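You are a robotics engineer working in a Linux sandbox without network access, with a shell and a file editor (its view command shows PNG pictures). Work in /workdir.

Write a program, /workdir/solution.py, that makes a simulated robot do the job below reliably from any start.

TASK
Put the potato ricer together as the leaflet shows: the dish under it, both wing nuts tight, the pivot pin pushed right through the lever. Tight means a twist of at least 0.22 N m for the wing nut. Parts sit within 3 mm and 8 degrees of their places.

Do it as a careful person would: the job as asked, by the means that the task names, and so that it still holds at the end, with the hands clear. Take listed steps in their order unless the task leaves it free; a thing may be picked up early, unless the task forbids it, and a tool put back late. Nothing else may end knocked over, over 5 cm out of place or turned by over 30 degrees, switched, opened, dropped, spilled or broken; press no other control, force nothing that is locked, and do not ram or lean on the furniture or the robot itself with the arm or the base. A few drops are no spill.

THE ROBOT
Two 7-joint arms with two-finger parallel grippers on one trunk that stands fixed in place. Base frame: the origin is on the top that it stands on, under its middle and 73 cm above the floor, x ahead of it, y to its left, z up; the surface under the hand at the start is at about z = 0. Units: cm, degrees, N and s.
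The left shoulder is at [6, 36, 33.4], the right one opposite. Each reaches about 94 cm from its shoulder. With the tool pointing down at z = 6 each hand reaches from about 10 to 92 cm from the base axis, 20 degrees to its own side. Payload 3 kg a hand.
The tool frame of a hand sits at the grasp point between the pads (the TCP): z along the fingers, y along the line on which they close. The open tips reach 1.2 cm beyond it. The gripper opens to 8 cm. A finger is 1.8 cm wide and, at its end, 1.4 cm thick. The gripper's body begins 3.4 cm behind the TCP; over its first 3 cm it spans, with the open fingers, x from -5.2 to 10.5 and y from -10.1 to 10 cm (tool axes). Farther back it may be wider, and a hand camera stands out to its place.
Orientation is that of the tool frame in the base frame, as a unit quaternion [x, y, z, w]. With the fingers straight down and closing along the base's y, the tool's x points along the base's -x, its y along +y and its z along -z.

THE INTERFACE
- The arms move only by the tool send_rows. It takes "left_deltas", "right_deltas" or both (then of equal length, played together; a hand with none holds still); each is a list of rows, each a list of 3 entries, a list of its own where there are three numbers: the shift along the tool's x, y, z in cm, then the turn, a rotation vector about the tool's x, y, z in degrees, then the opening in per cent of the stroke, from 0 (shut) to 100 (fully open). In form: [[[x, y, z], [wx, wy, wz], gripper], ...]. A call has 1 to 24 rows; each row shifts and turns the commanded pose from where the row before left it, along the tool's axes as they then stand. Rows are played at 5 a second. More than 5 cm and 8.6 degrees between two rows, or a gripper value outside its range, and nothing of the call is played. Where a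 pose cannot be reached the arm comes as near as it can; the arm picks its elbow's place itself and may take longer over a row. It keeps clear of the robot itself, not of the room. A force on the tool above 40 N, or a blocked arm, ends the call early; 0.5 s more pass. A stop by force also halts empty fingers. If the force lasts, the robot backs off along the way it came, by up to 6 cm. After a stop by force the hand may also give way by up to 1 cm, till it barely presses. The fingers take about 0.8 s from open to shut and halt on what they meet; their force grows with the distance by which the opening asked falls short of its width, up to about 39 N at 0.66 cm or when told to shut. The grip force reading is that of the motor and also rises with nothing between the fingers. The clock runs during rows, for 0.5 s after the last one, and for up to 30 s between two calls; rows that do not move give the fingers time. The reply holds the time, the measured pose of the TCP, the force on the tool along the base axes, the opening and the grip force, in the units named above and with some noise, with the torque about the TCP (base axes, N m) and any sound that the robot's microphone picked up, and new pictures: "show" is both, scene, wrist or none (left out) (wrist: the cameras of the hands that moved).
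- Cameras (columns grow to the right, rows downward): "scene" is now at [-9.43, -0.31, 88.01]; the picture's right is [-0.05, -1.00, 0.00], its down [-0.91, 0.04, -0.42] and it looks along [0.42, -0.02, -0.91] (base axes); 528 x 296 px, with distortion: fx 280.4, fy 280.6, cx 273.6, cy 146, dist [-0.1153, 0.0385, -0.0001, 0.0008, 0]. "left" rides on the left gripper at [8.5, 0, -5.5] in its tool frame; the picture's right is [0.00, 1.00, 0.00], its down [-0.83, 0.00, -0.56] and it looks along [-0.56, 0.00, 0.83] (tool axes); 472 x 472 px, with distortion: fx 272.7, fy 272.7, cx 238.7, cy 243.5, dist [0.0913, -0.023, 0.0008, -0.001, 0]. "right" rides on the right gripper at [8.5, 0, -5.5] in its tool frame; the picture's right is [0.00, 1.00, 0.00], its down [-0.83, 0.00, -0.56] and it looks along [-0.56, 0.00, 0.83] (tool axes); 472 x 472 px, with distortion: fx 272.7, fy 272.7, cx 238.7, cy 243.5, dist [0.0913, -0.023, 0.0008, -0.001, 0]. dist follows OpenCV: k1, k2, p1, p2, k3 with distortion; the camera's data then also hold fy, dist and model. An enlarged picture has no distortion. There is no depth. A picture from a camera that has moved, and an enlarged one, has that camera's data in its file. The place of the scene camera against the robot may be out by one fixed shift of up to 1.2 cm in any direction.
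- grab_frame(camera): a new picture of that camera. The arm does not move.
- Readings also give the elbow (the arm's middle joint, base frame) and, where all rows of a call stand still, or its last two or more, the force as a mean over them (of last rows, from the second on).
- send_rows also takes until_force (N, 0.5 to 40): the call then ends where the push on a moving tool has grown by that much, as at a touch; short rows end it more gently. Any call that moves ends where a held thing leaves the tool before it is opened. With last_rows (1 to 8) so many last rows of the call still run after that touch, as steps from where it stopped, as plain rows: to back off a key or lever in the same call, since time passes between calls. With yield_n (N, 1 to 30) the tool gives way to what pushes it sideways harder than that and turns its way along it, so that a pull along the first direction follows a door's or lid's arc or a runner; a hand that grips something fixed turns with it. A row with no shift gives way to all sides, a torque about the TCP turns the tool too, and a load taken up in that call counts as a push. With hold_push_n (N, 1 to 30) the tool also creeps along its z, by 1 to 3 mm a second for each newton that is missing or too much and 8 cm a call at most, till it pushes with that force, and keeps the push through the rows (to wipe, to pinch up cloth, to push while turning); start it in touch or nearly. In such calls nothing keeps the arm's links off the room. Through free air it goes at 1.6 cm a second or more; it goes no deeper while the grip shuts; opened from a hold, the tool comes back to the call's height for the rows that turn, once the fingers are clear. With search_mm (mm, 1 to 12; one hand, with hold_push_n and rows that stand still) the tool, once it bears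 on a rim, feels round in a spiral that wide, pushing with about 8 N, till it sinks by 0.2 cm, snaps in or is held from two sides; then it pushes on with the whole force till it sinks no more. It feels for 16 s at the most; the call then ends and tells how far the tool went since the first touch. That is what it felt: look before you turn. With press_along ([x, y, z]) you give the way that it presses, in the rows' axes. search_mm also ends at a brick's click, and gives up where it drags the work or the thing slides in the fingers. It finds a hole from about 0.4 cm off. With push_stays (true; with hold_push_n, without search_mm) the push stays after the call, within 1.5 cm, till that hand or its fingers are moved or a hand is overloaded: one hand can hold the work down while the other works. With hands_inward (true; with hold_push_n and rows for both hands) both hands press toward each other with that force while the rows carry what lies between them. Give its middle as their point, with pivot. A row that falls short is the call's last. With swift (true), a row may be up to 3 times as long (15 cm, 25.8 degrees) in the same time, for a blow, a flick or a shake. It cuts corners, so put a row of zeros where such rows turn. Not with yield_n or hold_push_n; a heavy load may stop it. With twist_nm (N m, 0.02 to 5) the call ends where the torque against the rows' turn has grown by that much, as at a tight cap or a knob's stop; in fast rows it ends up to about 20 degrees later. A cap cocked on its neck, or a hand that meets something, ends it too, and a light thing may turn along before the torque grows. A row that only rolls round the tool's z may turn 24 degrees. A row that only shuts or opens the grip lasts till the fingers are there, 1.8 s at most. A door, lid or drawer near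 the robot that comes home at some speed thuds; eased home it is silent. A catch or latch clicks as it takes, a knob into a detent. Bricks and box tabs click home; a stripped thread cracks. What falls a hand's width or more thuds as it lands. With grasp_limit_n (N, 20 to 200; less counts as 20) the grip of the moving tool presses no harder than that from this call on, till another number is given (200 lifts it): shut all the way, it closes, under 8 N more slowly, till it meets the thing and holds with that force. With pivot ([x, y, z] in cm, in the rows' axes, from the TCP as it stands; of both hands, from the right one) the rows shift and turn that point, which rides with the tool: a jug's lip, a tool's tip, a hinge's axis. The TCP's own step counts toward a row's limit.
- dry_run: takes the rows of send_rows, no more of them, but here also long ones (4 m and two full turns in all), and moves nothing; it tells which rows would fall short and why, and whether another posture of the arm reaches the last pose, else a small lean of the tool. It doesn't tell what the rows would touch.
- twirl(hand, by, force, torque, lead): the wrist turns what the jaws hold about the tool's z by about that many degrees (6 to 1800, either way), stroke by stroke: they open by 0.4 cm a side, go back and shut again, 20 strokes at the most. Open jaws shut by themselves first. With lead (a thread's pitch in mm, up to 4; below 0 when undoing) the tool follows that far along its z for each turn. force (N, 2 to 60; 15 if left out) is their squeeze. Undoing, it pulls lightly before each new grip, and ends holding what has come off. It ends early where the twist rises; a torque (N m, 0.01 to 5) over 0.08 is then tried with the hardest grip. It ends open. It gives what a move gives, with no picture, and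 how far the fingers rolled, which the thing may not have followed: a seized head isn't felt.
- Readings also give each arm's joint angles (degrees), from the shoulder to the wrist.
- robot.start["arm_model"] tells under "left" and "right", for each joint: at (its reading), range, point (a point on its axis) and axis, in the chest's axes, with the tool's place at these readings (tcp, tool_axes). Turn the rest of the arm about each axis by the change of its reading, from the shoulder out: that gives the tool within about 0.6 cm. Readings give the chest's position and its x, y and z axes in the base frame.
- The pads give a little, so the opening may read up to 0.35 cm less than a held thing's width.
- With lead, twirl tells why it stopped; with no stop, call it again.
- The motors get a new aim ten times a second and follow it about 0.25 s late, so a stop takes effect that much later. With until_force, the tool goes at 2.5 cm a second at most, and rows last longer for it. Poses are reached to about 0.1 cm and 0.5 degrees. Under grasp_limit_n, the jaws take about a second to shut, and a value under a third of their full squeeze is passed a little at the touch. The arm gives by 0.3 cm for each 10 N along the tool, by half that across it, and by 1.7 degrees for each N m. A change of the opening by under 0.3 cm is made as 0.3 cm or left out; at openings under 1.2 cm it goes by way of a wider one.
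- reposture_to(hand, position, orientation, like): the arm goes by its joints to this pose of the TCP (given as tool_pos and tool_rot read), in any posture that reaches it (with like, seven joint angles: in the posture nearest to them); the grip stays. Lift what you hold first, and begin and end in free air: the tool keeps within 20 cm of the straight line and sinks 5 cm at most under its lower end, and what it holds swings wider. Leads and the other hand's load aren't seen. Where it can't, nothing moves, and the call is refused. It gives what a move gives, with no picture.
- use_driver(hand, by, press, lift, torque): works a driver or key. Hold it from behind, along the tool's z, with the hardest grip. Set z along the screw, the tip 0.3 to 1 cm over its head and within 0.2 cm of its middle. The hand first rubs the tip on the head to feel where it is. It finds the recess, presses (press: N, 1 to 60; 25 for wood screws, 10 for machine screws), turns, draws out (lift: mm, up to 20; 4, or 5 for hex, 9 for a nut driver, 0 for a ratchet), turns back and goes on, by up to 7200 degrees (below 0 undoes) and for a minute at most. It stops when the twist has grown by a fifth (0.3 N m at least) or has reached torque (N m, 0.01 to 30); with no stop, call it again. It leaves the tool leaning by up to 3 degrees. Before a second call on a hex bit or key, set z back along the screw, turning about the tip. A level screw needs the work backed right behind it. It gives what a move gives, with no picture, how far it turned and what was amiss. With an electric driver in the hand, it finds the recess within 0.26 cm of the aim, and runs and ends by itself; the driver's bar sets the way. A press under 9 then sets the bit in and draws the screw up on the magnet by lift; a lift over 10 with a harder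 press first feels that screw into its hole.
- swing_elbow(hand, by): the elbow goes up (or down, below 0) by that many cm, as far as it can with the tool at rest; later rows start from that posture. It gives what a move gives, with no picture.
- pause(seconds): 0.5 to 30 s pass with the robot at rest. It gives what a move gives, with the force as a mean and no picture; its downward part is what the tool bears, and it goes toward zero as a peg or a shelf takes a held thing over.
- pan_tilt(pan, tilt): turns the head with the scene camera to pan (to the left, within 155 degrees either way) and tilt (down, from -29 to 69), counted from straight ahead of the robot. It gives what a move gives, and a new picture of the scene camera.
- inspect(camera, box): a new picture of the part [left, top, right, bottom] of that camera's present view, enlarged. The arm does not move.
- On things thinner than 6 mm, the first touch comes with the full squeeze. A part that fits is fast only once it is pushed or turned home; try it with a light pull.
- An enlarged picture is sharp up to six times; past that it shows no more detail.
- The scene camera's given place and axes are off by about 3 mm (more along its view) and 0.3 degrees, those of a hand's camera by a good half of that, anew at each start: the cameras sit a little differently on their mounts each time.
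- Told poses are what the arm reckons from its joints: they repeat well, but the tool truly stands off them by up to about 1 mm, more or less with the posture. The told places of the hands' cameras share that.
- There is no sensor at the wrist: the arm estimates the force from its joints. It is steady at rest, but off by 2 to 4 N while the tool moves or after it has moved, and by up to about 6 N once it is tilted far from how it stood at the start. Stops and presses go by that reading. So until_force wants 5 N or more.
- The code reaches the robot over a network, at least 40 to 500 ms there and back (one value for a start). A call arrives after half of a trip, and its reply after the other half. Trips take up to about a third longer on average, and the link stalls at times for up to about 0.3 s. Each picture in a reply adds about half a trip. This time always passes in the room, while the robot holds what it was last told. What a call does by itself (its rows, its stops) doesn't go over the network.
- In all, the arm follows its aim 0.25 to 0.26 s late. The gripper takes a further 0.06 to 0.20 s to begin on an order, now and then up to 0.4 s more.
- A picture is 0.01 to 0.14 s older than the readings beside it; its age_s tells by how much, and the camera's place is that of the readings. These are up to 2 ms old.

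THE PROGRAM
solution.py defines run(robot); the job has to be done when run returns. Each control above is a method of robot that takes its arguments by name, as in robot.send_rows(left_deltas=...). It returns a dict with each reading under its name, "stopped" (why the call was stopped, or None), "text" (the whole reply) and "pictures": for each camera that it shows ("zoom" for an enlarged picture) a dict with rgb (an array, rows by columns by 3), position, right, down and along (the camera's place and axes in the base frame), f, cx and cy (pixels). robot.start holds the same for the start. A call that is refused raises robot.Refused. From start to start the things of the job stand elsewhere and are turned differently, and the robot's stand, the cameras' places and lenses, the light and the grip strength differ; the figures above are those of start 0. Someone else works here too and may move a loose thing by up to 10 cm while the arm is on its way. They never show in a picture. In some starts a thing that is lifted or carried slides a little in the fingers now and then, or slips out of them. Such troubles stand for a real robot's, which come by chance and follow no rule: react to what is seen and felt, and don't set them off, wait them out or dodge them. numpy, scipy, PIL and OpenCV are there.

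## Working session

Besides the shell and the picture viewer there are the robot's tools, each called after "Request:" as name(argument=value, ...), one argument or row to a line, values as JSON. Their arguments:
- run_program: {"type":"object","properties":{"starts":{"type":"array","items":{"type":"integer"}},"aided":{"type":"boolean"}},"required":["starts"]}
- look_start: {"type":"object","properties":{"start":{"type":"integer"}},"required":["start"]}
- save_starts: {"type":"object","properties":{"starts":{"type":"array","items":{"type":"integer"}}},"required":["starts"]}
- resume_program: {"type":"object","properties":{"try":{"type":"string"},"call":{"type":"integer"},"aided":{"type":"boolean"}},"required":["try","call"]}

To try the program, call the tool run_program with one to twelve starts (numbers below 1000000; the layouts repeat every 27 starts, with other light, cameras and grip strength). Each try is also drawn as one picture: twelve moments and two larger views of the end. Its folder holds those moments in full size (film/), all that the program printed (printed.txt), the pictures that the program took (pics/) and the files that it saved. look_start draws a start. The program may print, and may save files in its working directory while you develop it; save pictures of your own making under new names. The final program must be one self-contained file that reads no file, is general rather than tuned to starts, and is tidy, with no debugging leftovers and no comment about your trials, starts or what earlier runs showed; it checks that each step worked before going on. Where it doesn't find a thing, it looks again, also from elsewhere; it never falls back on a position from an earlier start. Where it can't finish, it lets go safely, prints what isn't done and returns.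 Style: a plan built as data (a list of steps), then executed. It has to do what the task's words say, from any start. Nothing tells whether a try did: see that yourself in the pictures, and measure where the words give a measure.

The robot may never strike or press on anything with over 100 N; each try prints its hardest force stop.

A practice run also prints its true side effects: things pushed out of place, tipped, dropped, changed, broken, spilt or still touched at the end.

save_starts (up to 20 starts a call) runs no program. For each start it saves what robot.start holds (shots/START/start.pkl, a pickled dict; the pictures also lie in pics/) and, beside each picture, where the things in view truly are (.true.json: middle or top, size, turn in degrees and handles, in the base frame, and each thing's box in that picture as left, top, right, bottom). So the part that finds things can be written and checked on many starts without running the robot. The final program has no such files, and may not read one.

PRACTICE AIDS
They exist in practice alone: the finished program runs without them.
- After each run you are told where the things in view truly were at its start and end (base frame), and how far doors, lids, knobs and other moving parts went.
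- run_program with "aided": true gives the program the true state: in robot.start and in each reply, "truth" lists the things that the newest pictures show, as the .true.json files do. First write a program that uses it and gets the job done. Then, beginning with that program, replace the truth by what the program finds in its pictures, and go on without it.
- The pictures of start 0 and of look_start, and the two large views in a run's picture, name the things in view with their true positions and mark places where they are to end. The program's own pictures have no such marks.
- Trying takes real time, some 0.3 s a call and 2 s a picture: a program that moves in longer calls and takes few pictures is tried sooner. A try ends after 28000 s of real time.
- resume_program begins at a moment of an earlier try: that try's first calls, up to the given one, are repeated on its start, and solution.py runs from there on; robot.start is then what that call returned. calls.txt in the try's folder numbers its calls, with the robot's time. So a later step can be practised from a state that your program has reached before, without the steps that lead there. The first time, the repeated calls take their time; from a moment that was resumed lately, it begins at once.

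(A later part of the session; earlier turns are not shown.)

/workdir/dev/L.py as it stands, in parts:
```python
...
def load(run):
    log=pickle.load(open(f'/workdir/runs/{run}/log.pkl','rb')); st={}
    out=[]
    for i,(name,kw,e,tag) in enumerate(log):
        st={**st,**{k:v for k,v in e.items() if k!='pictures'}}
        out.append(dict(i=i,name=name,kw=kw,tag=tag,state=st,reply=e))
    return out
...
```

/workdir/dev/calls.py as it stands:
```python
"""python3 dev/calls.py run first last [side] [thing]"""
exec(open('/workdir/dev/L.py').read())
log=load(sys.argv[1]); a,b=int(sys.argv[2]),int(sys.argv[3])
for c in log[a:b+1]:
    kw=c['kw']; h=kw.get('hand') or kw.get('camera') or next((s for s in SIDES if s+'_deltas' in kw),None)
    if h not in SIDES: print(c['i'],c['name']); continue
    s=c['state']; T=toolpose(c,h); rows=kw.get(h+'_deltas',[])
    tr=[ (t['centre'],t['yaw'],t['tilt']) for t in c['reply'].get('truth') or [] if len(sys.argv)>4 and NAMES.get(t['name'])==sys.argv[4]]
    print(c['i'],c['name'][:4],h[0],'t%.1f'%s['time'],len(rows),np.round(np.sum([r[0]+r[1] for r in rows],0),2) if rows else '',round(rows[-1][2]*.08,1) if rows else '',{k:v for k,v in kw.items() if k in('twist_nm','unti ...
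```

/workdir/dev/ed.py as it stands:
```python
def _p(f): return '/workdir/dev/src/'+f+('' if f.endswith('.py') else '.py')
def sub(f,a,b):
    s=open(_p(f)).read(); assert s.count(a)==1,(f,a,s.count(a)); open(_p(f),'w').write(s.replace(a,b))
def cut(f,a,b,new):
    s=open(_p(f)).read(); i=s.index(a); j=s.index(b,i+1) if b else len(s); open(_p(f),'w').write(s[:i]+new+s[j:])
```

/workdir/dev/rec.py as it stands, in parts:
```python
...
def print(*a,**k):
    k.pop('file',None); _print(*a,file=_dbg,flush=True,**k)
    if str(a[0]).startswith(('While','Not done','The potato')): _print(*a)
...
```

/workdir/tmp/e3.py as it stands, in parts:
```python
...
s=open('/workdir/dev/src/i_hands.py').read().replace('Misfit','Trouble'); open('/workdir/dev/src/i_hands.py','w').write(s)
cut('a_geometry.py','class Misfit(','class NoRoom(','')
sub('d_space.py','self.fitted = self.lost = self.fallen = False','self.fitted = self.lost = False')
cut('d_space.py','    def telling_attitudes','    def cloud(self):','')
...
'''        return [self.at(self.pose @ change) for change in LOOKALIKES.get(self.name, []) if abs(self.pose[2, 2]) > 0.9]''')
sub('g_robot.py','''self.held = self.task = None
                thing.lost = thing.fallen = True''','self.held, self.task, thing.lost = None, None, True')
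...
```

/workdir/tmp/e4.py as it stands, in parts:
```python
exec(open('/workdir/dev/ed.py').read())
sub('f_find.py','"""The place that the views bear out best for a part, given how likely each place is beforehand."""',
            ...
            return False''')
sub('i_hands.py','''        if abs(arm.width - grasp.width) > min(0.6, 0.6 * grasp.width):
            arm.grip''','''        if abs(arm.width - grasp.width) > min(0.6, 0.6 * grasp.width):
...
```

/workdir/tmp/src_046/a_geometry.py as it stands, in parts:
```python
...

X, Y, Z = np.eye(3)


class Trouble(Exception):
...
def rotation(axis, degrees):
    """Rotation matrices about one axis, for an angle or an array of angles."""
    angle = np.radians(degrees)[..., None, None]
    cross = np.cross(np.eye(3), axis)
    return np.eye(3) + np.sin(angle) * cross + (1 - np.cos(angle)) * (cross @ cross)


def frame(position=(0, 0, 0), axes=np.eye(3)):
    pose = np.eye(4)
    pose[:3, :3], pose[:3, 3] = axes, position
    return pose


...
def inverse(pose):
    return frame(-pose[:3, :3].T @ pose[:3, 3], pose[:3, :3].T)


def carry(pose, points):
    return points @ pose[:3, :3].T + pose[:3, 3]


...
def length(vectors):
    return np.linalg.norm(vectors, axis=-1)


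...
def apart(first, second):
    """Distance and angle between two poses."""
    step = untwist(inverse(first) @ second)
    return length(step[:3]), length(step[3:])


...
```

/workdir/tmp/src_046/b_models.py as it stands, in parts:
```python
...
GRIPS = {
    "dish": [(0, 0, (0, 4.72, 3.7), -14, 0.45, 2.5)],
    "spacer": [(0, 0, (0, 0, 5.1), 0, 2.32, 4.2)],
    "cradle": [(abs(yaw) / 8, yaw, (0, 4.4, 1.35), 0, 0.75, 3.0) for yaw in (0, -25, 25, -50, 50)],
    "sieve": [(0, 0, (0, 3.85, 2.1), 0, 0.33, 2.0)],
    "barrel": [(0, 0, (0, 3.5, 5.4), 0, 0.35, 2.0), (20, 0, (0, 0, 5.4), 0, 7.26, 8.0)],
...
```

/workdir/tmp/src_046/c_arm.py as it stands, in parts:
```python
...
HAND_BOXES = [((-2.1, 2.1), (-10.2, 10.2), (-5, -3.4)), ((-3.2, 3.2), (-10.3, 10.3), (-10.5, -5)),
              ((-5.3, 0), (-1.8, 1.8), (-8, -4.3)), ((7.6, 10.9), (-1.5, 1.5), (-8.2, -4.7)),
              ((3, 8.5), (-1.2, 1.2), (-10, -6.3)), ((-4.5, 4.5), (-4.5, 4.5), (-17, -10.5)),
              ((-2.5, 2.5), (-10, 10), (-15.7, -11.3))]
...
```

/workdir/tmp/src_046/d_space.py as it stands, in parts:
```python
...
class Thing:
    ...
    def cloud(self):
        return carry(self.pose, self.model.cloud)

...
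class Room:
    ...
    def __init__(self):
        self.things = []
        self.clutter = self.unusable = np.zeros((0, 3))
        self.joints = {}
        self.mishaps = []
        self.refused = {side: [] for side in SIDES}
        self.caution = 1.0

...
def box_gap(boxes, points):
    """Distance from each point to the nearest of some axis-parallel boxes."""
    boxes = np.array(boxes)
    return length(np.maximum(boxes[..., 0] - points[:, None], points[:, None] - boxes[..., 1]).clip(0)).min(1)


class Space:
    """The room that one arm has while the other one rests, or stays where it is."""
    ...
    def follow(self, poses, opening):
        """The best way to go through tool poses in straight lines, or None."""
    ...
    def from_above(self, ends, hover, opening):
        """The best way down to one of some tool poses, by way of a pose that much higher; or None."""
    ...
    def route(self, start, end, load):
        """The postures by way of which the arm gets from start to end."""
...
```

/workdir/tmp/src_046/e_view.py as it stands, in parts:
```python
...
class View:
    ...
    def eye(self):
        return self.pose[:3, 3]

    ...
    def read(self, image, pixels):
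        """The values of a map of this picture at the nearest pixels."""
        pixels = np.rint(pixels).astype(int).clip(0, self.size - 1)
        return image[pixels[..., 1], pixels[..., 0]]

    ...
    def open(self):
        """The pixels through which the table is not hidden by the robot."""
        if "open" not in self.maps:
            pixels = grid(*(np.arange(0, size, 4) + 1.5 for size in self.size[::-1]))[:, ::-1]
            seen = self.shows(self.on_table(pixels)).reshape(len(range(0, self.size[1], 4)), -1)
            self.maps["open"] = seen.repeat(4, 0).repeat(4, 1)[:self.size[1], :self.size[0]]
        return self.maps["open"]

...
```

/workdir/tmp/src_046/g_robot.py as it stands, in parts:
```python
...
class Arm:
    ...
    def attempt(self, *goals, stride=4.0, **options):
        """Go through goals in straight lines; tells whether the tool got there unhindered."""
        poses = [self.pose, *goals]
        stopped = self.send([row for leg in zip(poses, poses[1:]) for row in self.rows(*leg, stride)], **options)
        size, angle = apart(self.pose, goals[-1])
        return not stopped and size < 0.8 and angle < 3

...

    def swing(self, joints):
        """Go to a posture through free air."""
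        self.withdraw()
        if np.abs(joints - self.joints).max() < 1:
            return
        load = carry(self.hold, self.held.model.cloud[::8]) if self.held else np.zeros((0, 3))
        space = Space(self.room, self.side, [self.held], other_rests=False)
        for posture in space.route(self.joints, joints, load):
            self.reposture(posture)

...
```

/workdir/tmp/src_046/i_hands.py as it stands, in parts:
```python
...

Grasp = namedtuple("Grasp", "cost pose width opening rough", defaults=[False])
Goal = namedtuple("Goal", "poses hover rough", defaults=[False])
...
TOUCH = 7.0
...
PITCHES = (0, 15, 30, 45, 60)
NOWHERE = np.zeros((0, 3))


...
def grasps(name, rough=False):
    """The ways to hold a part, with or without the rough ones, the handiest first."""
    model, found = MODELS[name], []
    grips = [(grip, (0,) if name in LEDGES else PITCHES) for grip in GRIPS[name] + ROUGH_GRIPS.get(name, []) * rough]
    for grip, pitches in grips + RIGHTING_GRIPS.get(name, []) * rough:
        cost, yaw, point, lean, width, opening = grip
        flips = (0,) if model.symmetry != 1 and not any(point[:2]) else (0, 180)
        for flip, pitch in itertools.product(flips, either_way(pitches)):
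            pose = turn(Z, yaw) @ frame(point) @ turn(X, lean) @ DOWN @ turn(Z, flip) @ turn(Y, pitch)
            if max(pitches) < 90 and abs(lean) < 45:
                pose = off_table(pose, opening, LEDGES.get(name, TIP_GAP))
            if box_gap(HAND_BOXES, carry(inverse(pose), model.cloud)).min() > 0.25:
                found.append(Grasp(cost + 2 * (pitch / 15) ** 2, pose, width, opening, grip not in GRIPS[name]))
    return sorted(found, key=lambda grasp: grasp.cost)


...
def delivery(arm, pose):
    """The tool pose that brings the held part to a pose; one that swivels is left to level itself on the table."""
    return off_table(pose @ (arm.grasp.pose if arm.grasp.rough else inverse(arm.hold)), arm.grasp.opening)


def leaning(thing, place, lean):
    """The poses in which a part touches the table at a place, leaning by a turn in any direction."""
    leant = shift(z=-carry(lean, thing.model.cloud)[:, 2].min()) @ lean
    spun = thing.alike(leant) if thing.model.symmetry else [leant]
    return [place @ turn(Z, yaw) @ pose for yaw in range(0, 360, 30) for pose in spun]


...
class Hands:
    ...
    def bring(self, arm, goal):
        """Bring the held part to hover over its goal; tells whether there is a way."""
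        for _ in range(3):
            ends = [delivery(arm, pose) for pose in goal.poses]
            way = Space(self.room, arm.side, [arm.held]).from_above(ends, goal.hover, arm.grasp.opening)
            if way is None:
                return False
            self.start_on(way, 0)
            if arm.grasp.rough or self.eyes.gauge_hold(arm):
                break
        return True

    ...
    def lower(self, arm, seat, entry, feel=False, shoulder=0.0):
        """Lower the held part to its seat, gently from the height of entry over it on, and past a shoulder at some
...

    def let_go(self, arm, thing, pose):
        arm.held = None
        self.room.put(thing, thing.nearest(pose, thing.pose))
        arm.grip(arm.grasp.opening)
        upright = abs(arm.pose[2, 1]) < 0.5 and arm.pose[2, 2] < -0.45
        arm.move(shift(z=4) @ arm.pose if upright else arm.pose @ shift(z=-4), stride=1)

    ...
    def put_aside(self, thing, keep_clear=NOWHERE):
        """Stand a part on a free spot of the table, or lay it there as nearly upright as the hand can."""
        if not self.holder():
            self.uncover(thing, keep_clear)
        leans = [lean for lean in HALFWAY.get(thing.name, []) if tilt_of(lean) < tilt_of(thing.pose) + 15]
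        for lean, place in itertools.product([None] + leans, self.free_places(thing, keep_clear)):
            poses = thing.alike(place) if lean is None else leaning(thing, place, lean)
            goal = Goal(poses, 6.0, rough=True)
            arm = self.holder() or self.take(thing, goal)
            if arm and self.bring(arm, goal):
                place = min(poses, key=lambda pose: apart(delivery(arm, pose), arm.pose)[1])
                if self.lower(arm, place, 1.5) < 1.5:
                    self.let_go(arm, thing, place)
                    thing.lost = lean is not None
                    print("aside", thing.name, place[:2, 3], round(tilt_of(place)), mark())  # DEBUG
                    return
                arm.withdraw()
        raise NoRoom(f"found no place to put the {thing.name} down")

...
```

```bash
cd /workdir; python3 - <<'E'
import glob,re
n=0
for f in sorted(glob.glob('runs/0[2-4]*_start*/dbg.txt')):
    L=open(f).read().split('\n'); n+=1
    for i,l in enumerate(L):
        m=re.match(r'\s+held (\w+) .*tilt ([\d.]+)/([\d.]+)',l)
        if m and m.group(1) in('bridge','cradle','lever','plunger','sieve','dish','barrel') and float(m.group(3))>20:
            p=[x for x in L[:i] if x.startswith('plan '+m.group(1))]
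            print(f.split('/')[1],l.strip()[:100],'|',p[-1] if p else '', '|', L[i+1][:100])
print(n)
E
grep -h "passed its limit" -B1 -A1 runs/0[3-4]*/dbg.txt | grep -v "^--" | cut -c1-150 | head -50
```

```text
034_start50 held cradle 0.35 err [-0.13 -0.27  6.25] yaw -4.6 tilt 11.7/30 #171 cpu 52 | plan cradle right 3.3 0 | hold cradle [  0.24   0.46   0.83   0.4  -10.76  -4.31] 0.65
034_start50 held cradle 0.65 err [-0.03  0.23  4.6 ] yaw -0.5 tilt 22.2/31 #173 cpu 59 | plan cradle right 3.3 0 | hold cradle [  0.84  -0.04  -0.58  -0.24 -17.73  -0.06] 0.81
035_start40 held bridge 0.87 err [ 0.45 -1.39  4.71] yaw 0.3 tilt 32.1/32 #287 cpu 141 | plan bridge right 76.3 22.0 |    #294 send_rows stopped in row 9 (right hand): the force on the tool changed by as much as was ask
041_start69 held barrel 0.81 err [-0.03 -0.06  0.07]  tilt 0.5/180 #296 cpu 157 | plan barrel right 16.1 2.0 | hold barrel [ 0.03  0.03  0.06  0.21  0.14 -0.9 ] 0.68
041_start69 held barrel 0.68 err [ 0.02 -0.03  0.12]  tilt 0.4/179 #299 cpu 158 | plan barrel right 16.1 2.0 | guide sieve [-0.01  0.01  0.12  0.01  0.05  0.  ] 0.46
041_start69 held barrel 0.76 err [-0.02 -0.06  0.08]  tilt 0.7/179 #303 cpu 160 | plan barrel right 16.1 2.0 | seat barrel [ 0.1   0.01 -0.01  0.4   0.76  0.01] 0.75
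042_start1 held cradle 0.82 err [-0.06 -0.33  7.12] yaw 0.3 tilt 56.2/57 #136 cpu 154 | plan cradle left 20.8 8.0 | lower cradle -0.25 [-0.01 -0.   -0.25] [2.4, 0.3, -0.2] #141 cpu 155
042_start1 held cradle 0.14 err [-2.57 -4.35 15.29] yaw 1.2 tilt 178.0/109 #178 cpu 189 | plan cradle left 218.4 200.0 | lower cradle -0.25 [ 0.04  0.04 -0.25] [1.9, -1.5, -1.0] #183 cpu 190
042_start1 held cradle 0.82 err [ 0.04 -0.28  7.47] yaw -0.3 tilt 60.0/60 #238 cpu 216 | plan cradle right 8.4 0.0 | lower cradle -0.1 [ 0.03 -0.05 -0.1 ] [3.5, -3.0, 4.4] #240 cpu 216
042_start1 held cradle 0.42 err [-0.02  0.3   7.77] yaw 0.1 tilt 123.2/63 #276 cpu 240 | plan cradle right 178.3 162.0 | lower cradle -0.22 [ 0.    0.1  -0.22] [2.8, -1.1, -0.8] #280 cpu 240
042_start1 held cradle 0.78 err [-0.24 -0.36  7.87] yaw 0.1 tilt 120.6/120 #319 cpu 275 | plan cradle right 223.8 200.0 | lower cradle -0.26 [-0.03 -0.01 -0.26] [4.7, -3.4, 0.5] #324 cpu 275
042_start3 held cradle 0.80 err [-0.03  0.05  1.06] yaw 0.2 tilt 179.2/180 #134 cpu 121 | plan cradle right 177.3 162.0 | lower cradle -0.09 [ 0.02 -0.01 -0.09] [4.5, 0.2, 3.0] #138 cpu 121
043_start1 held sieve 0.90 err [0.43 0.73 5.97]  tilt 118.7/118 #75 cpu 46 | plan sieve left 33.1 8.0 | lower sieve -0.24 [ 0.05  0.06 -0.24] [-0.6, 0.0, 0.5] #77 cpu 46
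043_start1 held dish 0.90 err [-1.38 -0.9   8.29]  tilt 122.8/123 #189 cpu 220 | plan dish left 22.0 8.0 | lower dish -0.24 [-0.03  0.01 -0.24] [3.0, -2.6, -0.4] #191 cpu 220
043_start3 held sieve 0.85 err [ 0.12 -1.06  5.49]  tilt 117.9/114 #77 cpu 45 | plan sieve left 36.1 8.0 | lower sieve -0.2 [-0.01  0.06 -0.2 ] [1.6, -0.9, -2.6] #79 cpu 45
043_start3 held dish 0.85 err [1.51 1.01 7.46]  tilt 122.6/123 #143 cpu 97 | plan dish left 27.8 8.0 | lower dish -0.26 [ 0.05 -0.05 -0.26] [-0.6, 1.9, -2.8] #145 cpu 97
046_start109 held bridge 0.74 err [-0.1  -1.86  7.49] yaw 1.2 tilt 58.2/60 #271 cpu 165 | plan bridge right 78.3 28.0 |    #274 send_rows stopped in row 6 (right hand): the force on the tool passed its limit at 40 N (the
88
   located cradle 0.85 err [0.05 0.15 0.  ] yaw -0.5 tilt 0.0/0 #167 cpu 84
   #170 send_rows stopped in row 1 (right hand): the force on the tool passed its limit at 40 N (the reading 
grip cradle 1.98 0.1
   located cradle 0.83 err [-0.03 -0.09  0.  ] yaw -0.0 tilt 0.0/0 #65 cpu 47
   #67 send_rows stopped in row 12 (right hand): the force on the tool passed its limit at 40 N (the readin 
grip cradle 1.38 42.7
   located cradle 0.81 err [ 0.02 -0.01  0.  ] yaw -0.1 tilt 0.0/0 #220 cpu 127
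   #222 send_rows stopped in row 12 (right hand): the force on the tool passed its limit at 40 N (the readin 
grip cradle 1.44 41.9
grip stand 0.75 24.0
   #106 send_rows stopped in row 16 (right hand): the force on the tool passed its limit at 40 N (the readin 
   located stand 0.80 err [0.05 0.05 0.  ] yaw -0.4 tilt 0.0/0 #109 cpu 62
lower lever -0.01 [ 0.06 -0.08 -0.01] [-0.7, -1.2, 2.5] #75 cpu 46
   #76 send_rows stopped in row 1 (left hand): the force on the tool passed its limit at 40 N (the readings 
aside lever [48. -6.]
   located sieve 0.71 err [0.1  0.03 0.  ]  tilt 0.0/180 #254 cpu 142
   #256 send_rows stopped in row 11 (left hand): the force on the tool passed its limit at 40 N (the reading 
While trying to put the sieve in the cradle: the fingers met something on the way to the sieve.
   held bridge 0.74 err [-0.1  -1.86  7.49] yaw 1.2 tilt 58.2/60 #271 cpu 165
   #274 send_rows stopped in row 6 (right hand): the force on the tool passed its limit at 40 N (the reading 
While trying to put the bridge on the posts: the right hand was held up.
```

```bash
cd /workdir; python3 - <<'E'
exec(open('/workdir/dev/ed.py').read())
sub('i_hands.py','''def leaning(thing, place, lean):''','''def dangle(arm):
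    """How far the held part may hang down from the fingers, if it has swivelled between the pads; else 0."""
    swivelled = arm.grasp.rough and apart(inverse(arm.hold), arm.grasp.pose)[1] > 28
    return swivelled * length(carry(arm.hold, arm.held.model.cloud)[:, ::2]).max()


def leaning(thing, place, lean):''')
sub('i_hands.py','''    def let_go(self, arm, thing, pose):''','''    def lay_out(self, arm, place):
        """Bring a dangling part to lie over a place, in an arc round its far end; tells whether that went well."""
        end = delivery(arm, place)
        along = np.cross(end[:3, 1], Z)
        far = max((carry(place, arm.held.model.cloud) - end[:3, 3]) @ along, key=abs)
        arc = [frame(far * (1 - np.cos(angle)) * along + (abs(far) * np.sin(angle) + 0.5) * Z) @ end
               for angle in np.radians(range(90, 0, -10))]
        return (Space(self.room, arm.side, [arm.held]).follow(arc[::2], arm.grasp.opening)
                and arm.attempt(*arc, stride=1, until_force=2 * TOUCH))

    def let_go(self, arm, thing, pose):''')
sub('i_hands.py','''            if arm and self.bring(arm, goal):
                place = min(poses, key=lambda pose: apart(delivery(arm, pose), arm.pose)[1])
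                if self.lower(arm, place, 1.5) < 1.5:''','''            if arm and self.bring(arm, goal._replace(hover=max(goal.hover, dangle(arm) + 3))):
                place = min(poses, key=lambda pose: apart(delivery(arm, pose), arm.pose)[1])
                if (dangle(arm) < 8 or self.lay_out(arm, place)) and self.lower(arm, place, 1.5) < 1.5:''')
E
grep -n "^== 1[01] " runs/046_start109/dbg.txt; cat tmp/res.py; echo "RESUME=('046_start109',10); STOP_AT=11" > tmp/res.py; bash dev/build.sh dev/rec.py tmp/res.py
```

```text
172:== 10 put the bridge on the posts 440.4 #260 cpu 148
206:== 11 put on the first wing nut 535.1 #304 cpu 172
RESUME=('041_start79',7); STOP_AT=8
_fit=Job.perform
def _p(self,step):
    t=self.room.named('sieve')[0]; t.lost=True; t.pose=flat(33,36)
    for a in self.arms.values(): a.way_out=0
    _fit(self,step)
Job.perform=_p
2407 solution.py
```

Request:
resume_program(
  try="046_start109",
  call=260,
  aided=true,
)

```text
start 109: the program ran to its end; ended at 520 s after 39 calls; force stops 0; side effects: none; picture: runs/047_start109/film.png
truly, at the start (base frame, cm): ricer stand middle [21.9, -23.8, 9.2], turned -95.0 degrees; mash dish middle [14.4, -2.2, 2.2], turned -111.0 degrees; spacer tube middle [9.2, 11.3, 2.8], turned -101.0 degrees; spacer tube middle [15.0, 12.1, 2.8], turned -61.0 degrees; ricer cradle middle [34.0, 2.7, 0.5], turned -93.0 degrees; ricing sieve middle [34.7, -13.4, 1.0], turned -91.0 degrees; ricer barrel middle [38.7, -26.5, 3.0], turned -105.0 degrees; ricer plunger middle [35.3, -38.4, 5.5], turned -79.0 degrees; pivot pin middle [31.9, -50.3, 1.0], turned -66.0 degrees; wing nut middle [14.2, 17.7, 1.0], turned -98.0 degrees; wing nut middle [37.1, -48.9, 1.0], turned -78.0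 degrees; ricer leaflet middle [54.8, -20.0, 13.3], turned -91.0 degrees
truly, at the end (base frame, cm): ricer stand middle [29.4, -1.3, 9.2], turned -117.0 degrees; mash dish middle [29.4, -1.3, 3.7], turned -48.0 degrees; spacer tube middle [26.3, -7.5, 4.3], turned -57.0 degrees; spacer tube middle [32.5, 5.0, 4.3], turned -97.0 degrees; ricer cradle middle [29.4, -1.3, 7.5], turned 63.0 degrees; ricing sieve middle [29.5, -1.3, 8.4], turned 169.0 degrees; ricer barrel middle [29.5, -1.3, 10.7], turned -143.0 degrees; ricer plunger middle [29.5, -1.2, 13.2], turned -137.0 degrees; ricer bridge middle [29.8, -1.4, 18.2], turned -117.0 degrees; pivot pin middle [31.9, -50.3, 1.0], turned -66.0 degrees; wing nut middle [14.2, 17.7, 1.0], turned -98.0 degrees; ricer leaflet middle [54.8, -20.0, 13.3], turned -91.0 degrees
The potato ricer is put together.
```

```bash
cd /workdir; cut -c1-150 runs/047_start109/dbg.txt | head -30; python3 dev/calls.py 047_start109 9 20 bridge 2>&1 | cut -c1-260
```

```text
== 10 put the bridge on the posts 440.5 #0 cpu 1
plan bridge None inf None
plan bridge right 52.8 25.0
plan bridge None inf None
plan bridge None inf None
plan bridge None inf None
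plan bridge None inf None
plan bridge right 78.3 28.0
   located bridge 0.78 err [ 0.05 -0.04  0.  ] yaw -0.1 tilt 0.0/0 #5 cpu 6
there bridge [0.04 0.03 0.07 0.58 0.46 0.1 ] 0.8 #8 cpu 7
grip bridge 2.58 29.2
hold bridge [ -0.38   0.     0.57   0.25 -16.36  -0.07] 0.53
   held bridge 0.53 err [-0.02 -0.81  3.06] yaw 0.2 tilt 16.5/22 #11 cpu 8
   #16 send_rows stopped in row 9 (right hand): the force on the tool changed by as much as was asked; the  
lower bridge 0.12 [0.05 0.05 0.12] [-0.4, -1.8, -0.5] #16 cpu 9
aside bridge [40. 22.] 0 #18 cpu 9
plan bridge right 12.0 2.0
   located bridge 0.78 err [0.08 0.02 0.  ] yaw -0.5 tilt 0.0/0 #22 cpu 9
there bridge [ 0.02 -0.02  0.17  0.83 -0.07 -0.1 ] 0.76 #25 cpu 10
grip bridge 2.37 29.0
hold bridge [-0.08  0.01 -0.14 -0.19 -1.65 -0.47] 0.71
   held bridge 0.71 err [ 0.15  0.12 -0.  ] yaw -0.1 tilt 2.0/0 #28 cpu 12
hold bridge [ 0.01 -0.   -0.02  0.08 -0.11  0.  ] 0.7
   held bridge 0.70 err [ 0.13 -0.01  0.3 ] yaw 0.2 tilt 0.1/2 #31 cpu 14
guide posts [ 0.09 -0.22  0.06 -0.01  0.    0.19] 0.59
   stand stand 0.59 err [-0.04  0.1   0.  ] yaw 0.4 tilt 0.0/0 #32 cpu 14
   #34 send_rows stopped in row 4 (right hand): the force on the tool changed by as much as was asked; the  
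lower bridge 2.8 [0.   0.08 2.8 ] [-1.0, -1.0, -1.9] #34 cpu 14
   #35 send_rows stopped in row 2 (right hand): it sank and bears again, or is held from two sides; the com the right tool went since the first touch:
felt bridge -0.05 [ 0.16 -0.04 -0.05] [-1.5, -0.5, -1.9] #35 cpu 14
9 send r t462.6 1 [0. 0. 0. 0. 0. 0.] 0.0  -> [ 20.51 -51.6    1.71] yaw 88 tilt 29.8 w 2.58 29.2 F [-2.2, -2.5, -0.4] M [0.25, -0.15, 0.02]  [([21.0, -44.4, 2.4], -92.0, 0)]
10 send r t464.9 9 [ 11.56   0.02 -20.22   0.     0.     0.  ] 0.0  -> [ 20.44 -51.65  24.91] yaw 88 tilt 29.8 w 2.52 29.3 F [-2.6, 0.2, -3.3] M [-0.13, -0.31, -0.08]  [([20.9, -44.4, 22.9], -92.0, 21)]
11 insp r t464.9 0    -> [ 20.44 -51.65  24.91] yaw 88 tilt 29.8 w 2.52 29.3 F [-2.6, 0.2, -3.3] M [-0.13, -0.31, -0.08]  [([21.0, -44.4, 22.8], -92.0, 22)]
12 repo r t470.4 0    -> [ 46.65 -12.78  43.77] yaw 145 tilt 9.2 w 2.58 28.7 F [-0.1, -0.9, -3.1] M [-0.06, -0.19, 0.0]  [([45.6, -12.4, 35.5], 30.0, 88)]
13 repo r t472.4 0    -> [44.89 16.61 25.03] yaw 133 tilt 29.8 w 2.58 28.2 F [-1.5, -1.2, -2.4] M [-0.12, -0.25, -0.07]  [([42.4, 19.7, 17.7], -47.0, 67)]
14 send r t474.1 6 [-8.65  0.04 14.94  0.07  0.23  0.02] 0.0  -> [44.93 16.67  7.75] yaw 133 tilt 30.9 w 2.55 29.1 F [-0.8, -3.0, 0.5] M [0.16, 0.01, -0.2]  [([40.3, 22.0, 5.4], -47.0, 22)]
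15 send r t475.6 4 [-2.06 -0.02  3.41 -0.16 -0.85  0.08] 0.0  -> [44.91 16.57  3.78] yaw 132 tilt 29.3 w 2.58 29.2 F [-0.3, -0.3, -1.3] M [-0.01, 0.09, 0.06]  [([40.3, 22.0, 3.4], -48.0, 7)]
16 send r t478.3 9 [-1.11  0.05  1.97  0.07  0.73 -0.09] 0.0 {'until_force': 7.0} -> [44.99 16.67  1.88] yaw 132 tilt 30.1 w 2.58 29.1 F [-0.4, -1.8, -0.5] M [0.11, 0.1, -0.06] stopped in row 9 (right hand): the force [([40.4, 22.0, 2.4], -47.0, 0)]
17 send r t479.3 1 [0. 0. 0. 0. 0. 0.] 4.4  -> [44.99 16.67  1.87] yaw 133 tilt 30.1 w 4.38 0.0 F [-0.2, -1.3, -0.2] M [0.0, 0.04, -0.07]  [([40.4, 22.0, 2.4], -47.0, 0)]
18 send r t480.7 4 [ 2.01  0.   -3.46  0.    0.    0.  ] 4.4  -> [44.94 16.65  5.9 ] yaw 133 tilt 30.1 w 4.38 0.1 F [0.5, -0.7, -1.4] M [-0.05, 0.06, -0.14]  [([40.4, 22.0, 2.4], -47.0, 0)]
19 send r t483.1 7 [  9.59   0.01 -16.52   0.     0.     0.  ] 4.4  -> [44.95 16.59 24.96] yaw 132 tilt 30.0 w 4.38 0.0 F [0.9, -0.6, -0.3] M [-0.02, 0.12, 0.03]  [([40.4, 22.0, 2.4], -47.0, 0)]
20 repo r t485.5 0    -> [42.   23.83 24.97] yaw -137 tilt 0.1 w 4.38 0.1 F [-0.4, -1.8, 0.6] M [0.14, -0.16, 0.0]  [([40.4, 22.0, 2.4], -47.0, 0)]
```

```bash
cd /workdir; python3 - <<'E'
exec(open('/workdir/dev/ed.py').read())
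cut('i_hands.py','def dangle(arm):','def leaning(thing','')
sub('i_hands.py','''Grasp = namedtuple("Grasp", "cost pose width opening rough", defaults=[False])''','''Grasp = namedtuple("Grasp", "cost pose width opening rough dangle", defaults=[False, 0.0])''')
sub('i_hands.py','''    """The ways to hold a part, with or without the rough ones, the handiest first."""''','''    """The ways to hold a part, with or without the rough ones, the handiest first. Taken from above by one end, it
    may swivel between the pads and dangle at its full length."""''')
sub('i_hands.py','''            if box_gap(HAND_BOXES, carry(inverse(pose), model.cloud)).min() > 0.25:
                found.append(Grasp(cost + 2 * (pitch / 15) ** 2, pose, width, opening, grip not in GRIPS[name]))''','''            inside = carry(inverse(pose), model.cloud)
            dangle = length(inside[:, ::2]).max() if max(pitches) < 90 and length(point[:2]) > 6 else 0.0
            if box_gap(HAND_BOXES, inside).min() > 0.25:
                found.append(Grasp(cost + 2 * (pitch / 15) ** 2, pose, width, opening, grip not in GRIPS[name], dangle))''')
sub('i_hands.py','''            if arm and self.bring(arm, goal._replace(hover=max(goal.hover, dangle(arm) + 3))):''','''            if arm and self.bring(arm, goal):''')
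sub('i_hands.py','''(dangle(arm) < 8 or self.lay_out(arm, place))''','''(not arm.grasp.dangle or self.lay_out(arm, place))''')
sub('i_hands.py','''            ends = [delivery(arm, pose) for pose in goal.poses]
            way = Space(self.room, arm.side, [arm.held]).from_above(ends, goal.hover, arm.grasp.opening)''','''            ends, hover = [delivery(arm, pose) for pose in goal.poses], max(goal.hover, arm.grasp.dangle + 3)
            way = Space(self.room, arm.side, [arm.held]).from_above(ends, hover, arm.grasp.opening)''')
sub('g_robot.py','''        load = carry(self.hold, self.held.model.cloud[::8]) if self.held else np.zeros((0, 3))
        space = Space(self.room, self.side, [self.held], other_rests=False)
        for posture in space.route(self.joints, joints, load):''','''        space = Space(self.room, self.side, [self.held], other_rests=False)
        for posture in space.route(self.joints, joints, self.load() if self.held else NOWHERE):''')
sub('g_robot.py','''    def swing(self, joints):''','''    def load(self):
        """Points in the tool's frame that stand for the held part, and for where it may dangle."""
        hanging = [share * self.grasp.dangle * rotation(Y, angle) @ Z for share in (0.5, 1) for angle in (-30, 0, 30)]
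        return np.vstack([carry(self.hold, self.held.model.cloud[::8]), hanging])

    def swing(self, joints):''')
sub('i_hands.py','''NOWHERE = np.zeros((0, 3))
''','')
sub('a_geometry.py','''X, Y, Z = np.eye(3)
''','''X, Y, Z = np.eye(3)
NOWHERE = np.zeros((0, 3))
''')
sub('d_space.py','self.clutter = self.unusable = np.zeros((0, 3))','self.clutter = self.unusable = NOWHERE')
E
bash dev/build.sh dev/rec.py tmp/res.py
```

```text
2408 solution.py
```

Request:
resume_program(
  try="046_start109",
  call=260,
  aided=true,
)

```text
start 109: the program ran to its end; ended at 775 s after 525 calls; force stops 0; side effects: none; picture: runs/048_start109/film.png
truly, at the start (base frame, cm): ricer stand middle [21.9, -23.8, 9.2], turned -95.0 degrees; mash dish middle [14.4, -2.2, 2.2], turned -111.0 degrees; spacer tube middle [9.2, 11.3, 2.8], turned -101.0 degrees; spacer tube middle [15.0, 12.1, 2.8], turned -61.0 degrees; ricer cradle middle [34.0, 2.7, 0.5], turned -93.0 degrees; ricing sieve middle [34.7, -13.4, 1.0], turned -91.0 degrees; ricer barrel middle [38.7, -26.5, 3.0], turned -105.0 degrees; ricer plunger middle [35.3, -38.4, 5.5], turned -79.0 degrees; pivot pin middle [31.9, -50.3, 1.0], turned -66.0 degrees; wing nut middle [14.2, 17.7, 1.0], turned -98.0 degrees; wing nut middle [37.1, -48.9, 1.0], turned -78.0 degrees; ricer leaflet middle [54.8, -20.0, 13.3], turned -91.0 degrees
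truly, at the end (base frame, cm): ricer stand middle [29.4, -1.3, 9.2], turned -117.0 degrees; mash dish middle [29.4, -1.3, 3.7], turned -48.0 degrees; spacer tube middle [26.3, -7.5, 4.3], turned -57.0 degrees; spacer tube middle [32.5, 4.9, 4.3], turned -97.0 degrees; ricer cradle middle [29.4, -1.3, 7.5], turned 63.0 degrees; ricing sieve middle [29.5, -1.4, 8.4], turned 169.0 degrees; ricer barrel middle [29.6, -1.3, 10.7], turned -143.0 degrees; ricer plunger middle [29.6, -1.3, 13.2], turned -137.0 degrees; ricer bridge middle [28.2, -62.0, 4.1], turned -10.0 degrees; ricer lever middle [21.9, -60.6, 0.9], turned -113.0 degrees; pivot pin middle [31.9, -50.3, 1.0], turned -66.0 degrees; wing nut middle [14.2, 17.7, 1.0], turned -98.0 degrees; wing nut middle [37.1, -48.9, 1.0], turned -78.0 degrees
While trying to put the bridge on the posts: the bridge slipped out of the right hand.
While trying to put the bridge on the posts: the bridge was not found.
While trying to put the bridge on the posts: the bridge was not found.
While trying to put the bridge on the posts: the bridge was not found.
While trying to put the bridge on the posts: the bridge was not found.
While trying to put the bridge on the posts: the bridge was not found.
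While trying to put the bridge on the posts: the bridge was not found.
While trying to put the bridge on the posts: the bridge was not found.
Not done: put the bridge on the posts; put on the first wing nut; tighten the first wing nut; put on the second wing nut; tighten the second wing nut; lay the lever in the bridge; line up the eye of the lever; put the pivot pin in; press the pivot pin home; take the hands away.
```

```bash
cd /workdir; cut -c1-150 runs/048_start109/dbg.txt | head -20; python3 dev/calls.py 048_start109 9 22 bridge 2>&1 | cut -c1-260
```

```text
== 10 put the bridge on the posts 440.5 #0 cpu 0
plan bridge None inf None
plan bridge right 52.8 25.0
plan bridge None inf None
plan bridge None inf None
plan bridge None inf None
plan bridge None inf None
plan bridge right 78.3 28.0
   located bridge 0.78 err [ 0.06 -0.04  0.  ] yaw -0.2 tilt 0.0/0 #5 cpu 5
there bridge [ 0.02 -0.01  0.01  0.39  0.36  0.16] 0.79 #8 cpu 5
grip bridge 2.58 29.1
hold bridge [ -0.06  -0.02   0.99   0.87 -56.78   0.09] 0.74
   held bridge 0.74 err [-0.03 -1.88  7.4 ] yaw 0.8 tilt 57.1/59 #11 cpu 19
   #12 reposture_to stopped (right hand): the held thing left the tool; the commanded pose is now the measured heard: thud|stopped (right hand): the h
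While trying to put the bridge on the posts: the bridge slipped out of the right hand.
identify bridge 
identify bridge 
identify bridge 
identify bridge 
While trying to put the bridge on the posts: the bridge was not found.
9 send r t461.6 1 [0. 0. 0. 0. 0. 0.] 0.0  -> [ 20.52 -51.67   1.81] yaw 87 tilt 30.1 w 2.58 29.1 F [-3.2, 0.4, 2.4] M [0.01, -0.24, -0.08]  [([21.1, -44.4, 2.4], -93.0, 0)]
10 send r t464.0 9 [ 11.63   0.02 -20.06   0.     0.     0.  ] 0.0  -> [ 20.52 -51.58  24.98] yaw 88 tilt 29.7 w 2.58 29.1 F [-2.1, 1.3, -2.8] M [-0.12, -0.26, -0.16]  [([21.0, -46.5, 18.4], -92.0, 56)]
11 insp r t464.0 0    -> [ 20.52 -51.58  24.98] yaw 88 tilt 29.7 w 2.58 29.1 F [-2.1, 1.3, -2.8] M [-0.12, -0.26, -0.16]  [([20.9, -46.8, 18.2], -92.0, 59)]
12 repo r t478.2 0    -> [ 20.53 -51.61  25.11] yaw 88 tilt 30.0 w 0.0 22.2 F [-1.6, 0.9, -0.5] M [-0.04, -0.24, -0.16] stopped (right hand): the held thing lef [([28.2, -62.0, 4.1], -10.0, 17)]
13 repo r t481.0 0    -> [ 28.98 -50.68  32.29] yaw 146 tilt 41.8 w 0.0 22.8 F [1.1, 1.1, -1.3] M [-0.27, 0.13, 0.0]  [([28.2, -62.0, 4.1], -10.0, 17)]
14 send r t482.4 1 [0. 0. 0. 0. 0. 0.] 8.0  -> [ 28.96 -50.68  32.28] yaw 146 tilt 42.1 w 7.95 0.1 F [2.4, 0.5, -0.6] M [-0.24, 0.2, -0.06]  [([28.2, -62.0, 4.1], -10.0, 17)]
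15 insp r t482.4 0    -> [ 28.96 -50.68  32.28] yaw 146 tilt 42.1 w 7.95 0.1 F [2.4, 0.5, -0.6] M [-0.24, 0.2, -0.06]  [([28.2, -62.0, 4.1], -10.0, 17)]
16 insp r t482.4 0    -> [ 28.96 -50.68  32.28] yaw 146 tilt 42.1 w 7.95 0.1 F [2.4, 0.5, -0.6] M [-0.24, 0.2, -0.06]  [([28.2, -62.0, 4.1], -10.0, 17)]
17 insp r t482.4 0    -> [ 28.96 -50.68  32.28] yaw 146 tilt 42.1 w 7.95 0.1 F [2.4, 0.5, -0.6] M [-0.24, 0.2, -0.06]  [([28.2, -62.0, 4.1], -10.0, 17)]
18 insp r t482.4 0    -> [ 28.96 -50.68  32.28] yaw 146 tilt 42.1 w 7.95 0.1 F [2.4, 0.5, -0.6] M [-0.24, 0.2, -0.06]  [([28.2, -62.0, 4.1], -10.0, 17)]
19 insp r t482.4 0    -> [ 28.96 -50.68  32.28] yaw 146 tilt 42.1 w 7.95 0.1 F [2.4, 0.5, -0.6] M [-0.24, 0.2, -0.06]  [([28.2, -62.0, 4.1], -10.0, 17)]
20 insp r t482.4 0    -> [ 28.96 -50.68  32.28] yaw 146 tilt 42.1 w 7.95 0.1 F [2.4, 0.5, -0.6] M [-0.24, 0.2, -0.06]  [([28.2, -62.0, 4.1], -10.0, 17)]
21 insp r t482.4 0    -> [ 28.96 -50.68  32.28] yaw 146 tilt 42.1 w 7.95 0.1 F [2.4, 0.5, -0.6] M [-0.24, 0.2, -0.06]  [([28.2, -62.0, 4.1], -10.0, 17)]
22 insp r t482.4 0    -> [ 28.96 -50.68  32.28] yaw 146 tilt 42.1 w 7.95 0.1 F [2.4, 0.5, -0.6] M [-0.24, 0.2, -0.06]  [([28.2, -62.0, 4.1], -10.0, 17)]
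```

```bash
cd /workdir; cat tmp/w7.py; cat tmp/t16.py; python3 tmp/w7.py 3 048_start109:17 048_start109:18 048_start109:19 048_start109:20 048_start109:21 048_start109:22
```

```text
exec(open('/workdir/dev/L.py').read())
ims=[]
for a in sys.argv[2:]:
    run,i,*names=a.split(':'); i=int(i); log=load(run); v=replay_view(log,i,mounts_of(run))
    ims.append(draw(v,[t for t in true_things(log,i) if t.name in names]))
sheet('a.png',ims,int(sys.argv[1]))
exec(open('/workdir/dev/L.py').read())
def lookouts(run,first,last):
    log=load(run); M=mounts_of(run); groups=[]; prev=-9
    for i in range(first,last):
        if log[i]['name']=='inspect':
            if i!=prev+1: groups.append([])
            groups[-1].append(i); prev=i
    out=[]
    for g in groups:
        if len(g)<3: continue
        tiles=[replay_view(log,i,M) for i in g]
        pts=np.vstack([t.on_table(np.array([[236.,236]])) for t in tiles]); c=pts.mean(0)
        out.append(plan_view(tiles,(c[0]-27,c[1]-32),(c[0]+27,c[1]+32),9))
    return out
if __name__=='__main__' and len(sys.argv)>1:
  ims=[]
  for run,a,b,xy in (('043_start3',83,107,(19,22.6)),('043_start1',81,159,(19,40))):
    R=full(run,3); t=R.named('sieve')[0]; known=R.present(t); V=lookouts(run,a,b)
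    for v in V:
        w=v.shows(carry(flat(*xy),t.model.cloud),known).mean()
        if w<.3: continue
        s=[]
        for rest,_ in (t.attitudes()[0],t.attitudes()[2]):
            m=fit_resting(v,t.at(flat(*xy)@rest),known,1.5,0); f=t.at(m.pose); o=Outline(v,f,known)
            pts=f.cloud(); seen=v.shows(pts,known+[f]); cols=[v.read(v.paint(p),v.project(pts[seen&(f.model.paints==p)])).mean() for p in('grey','holes')]
            s.append('score %.2f agree %.2f col %.2f %.2f iso %.2f'%(m.score,o.agreement(m.pose,.8+.03*o.scale)[0],*cols,isolation(v,f,known)))
        print(run,v.eye.round(),'%.2f'%w,*s,sep=' | ')
        p=v.project(np.array([*xy,1.])).astype(int); im=np.pad(v.rgb,((70,70),(70,70),(0,0)))[p[1]:p[1]+140,p[0]:p[0]+140]; hm=np.pad(v.paint('holes'),70)[p[1]:p[1]+140,p[0]:p[0]+140]
        ims+= [im,im*(.5+.5*hm[...,None])]
  sheet('a.png',ims,4,2)
```

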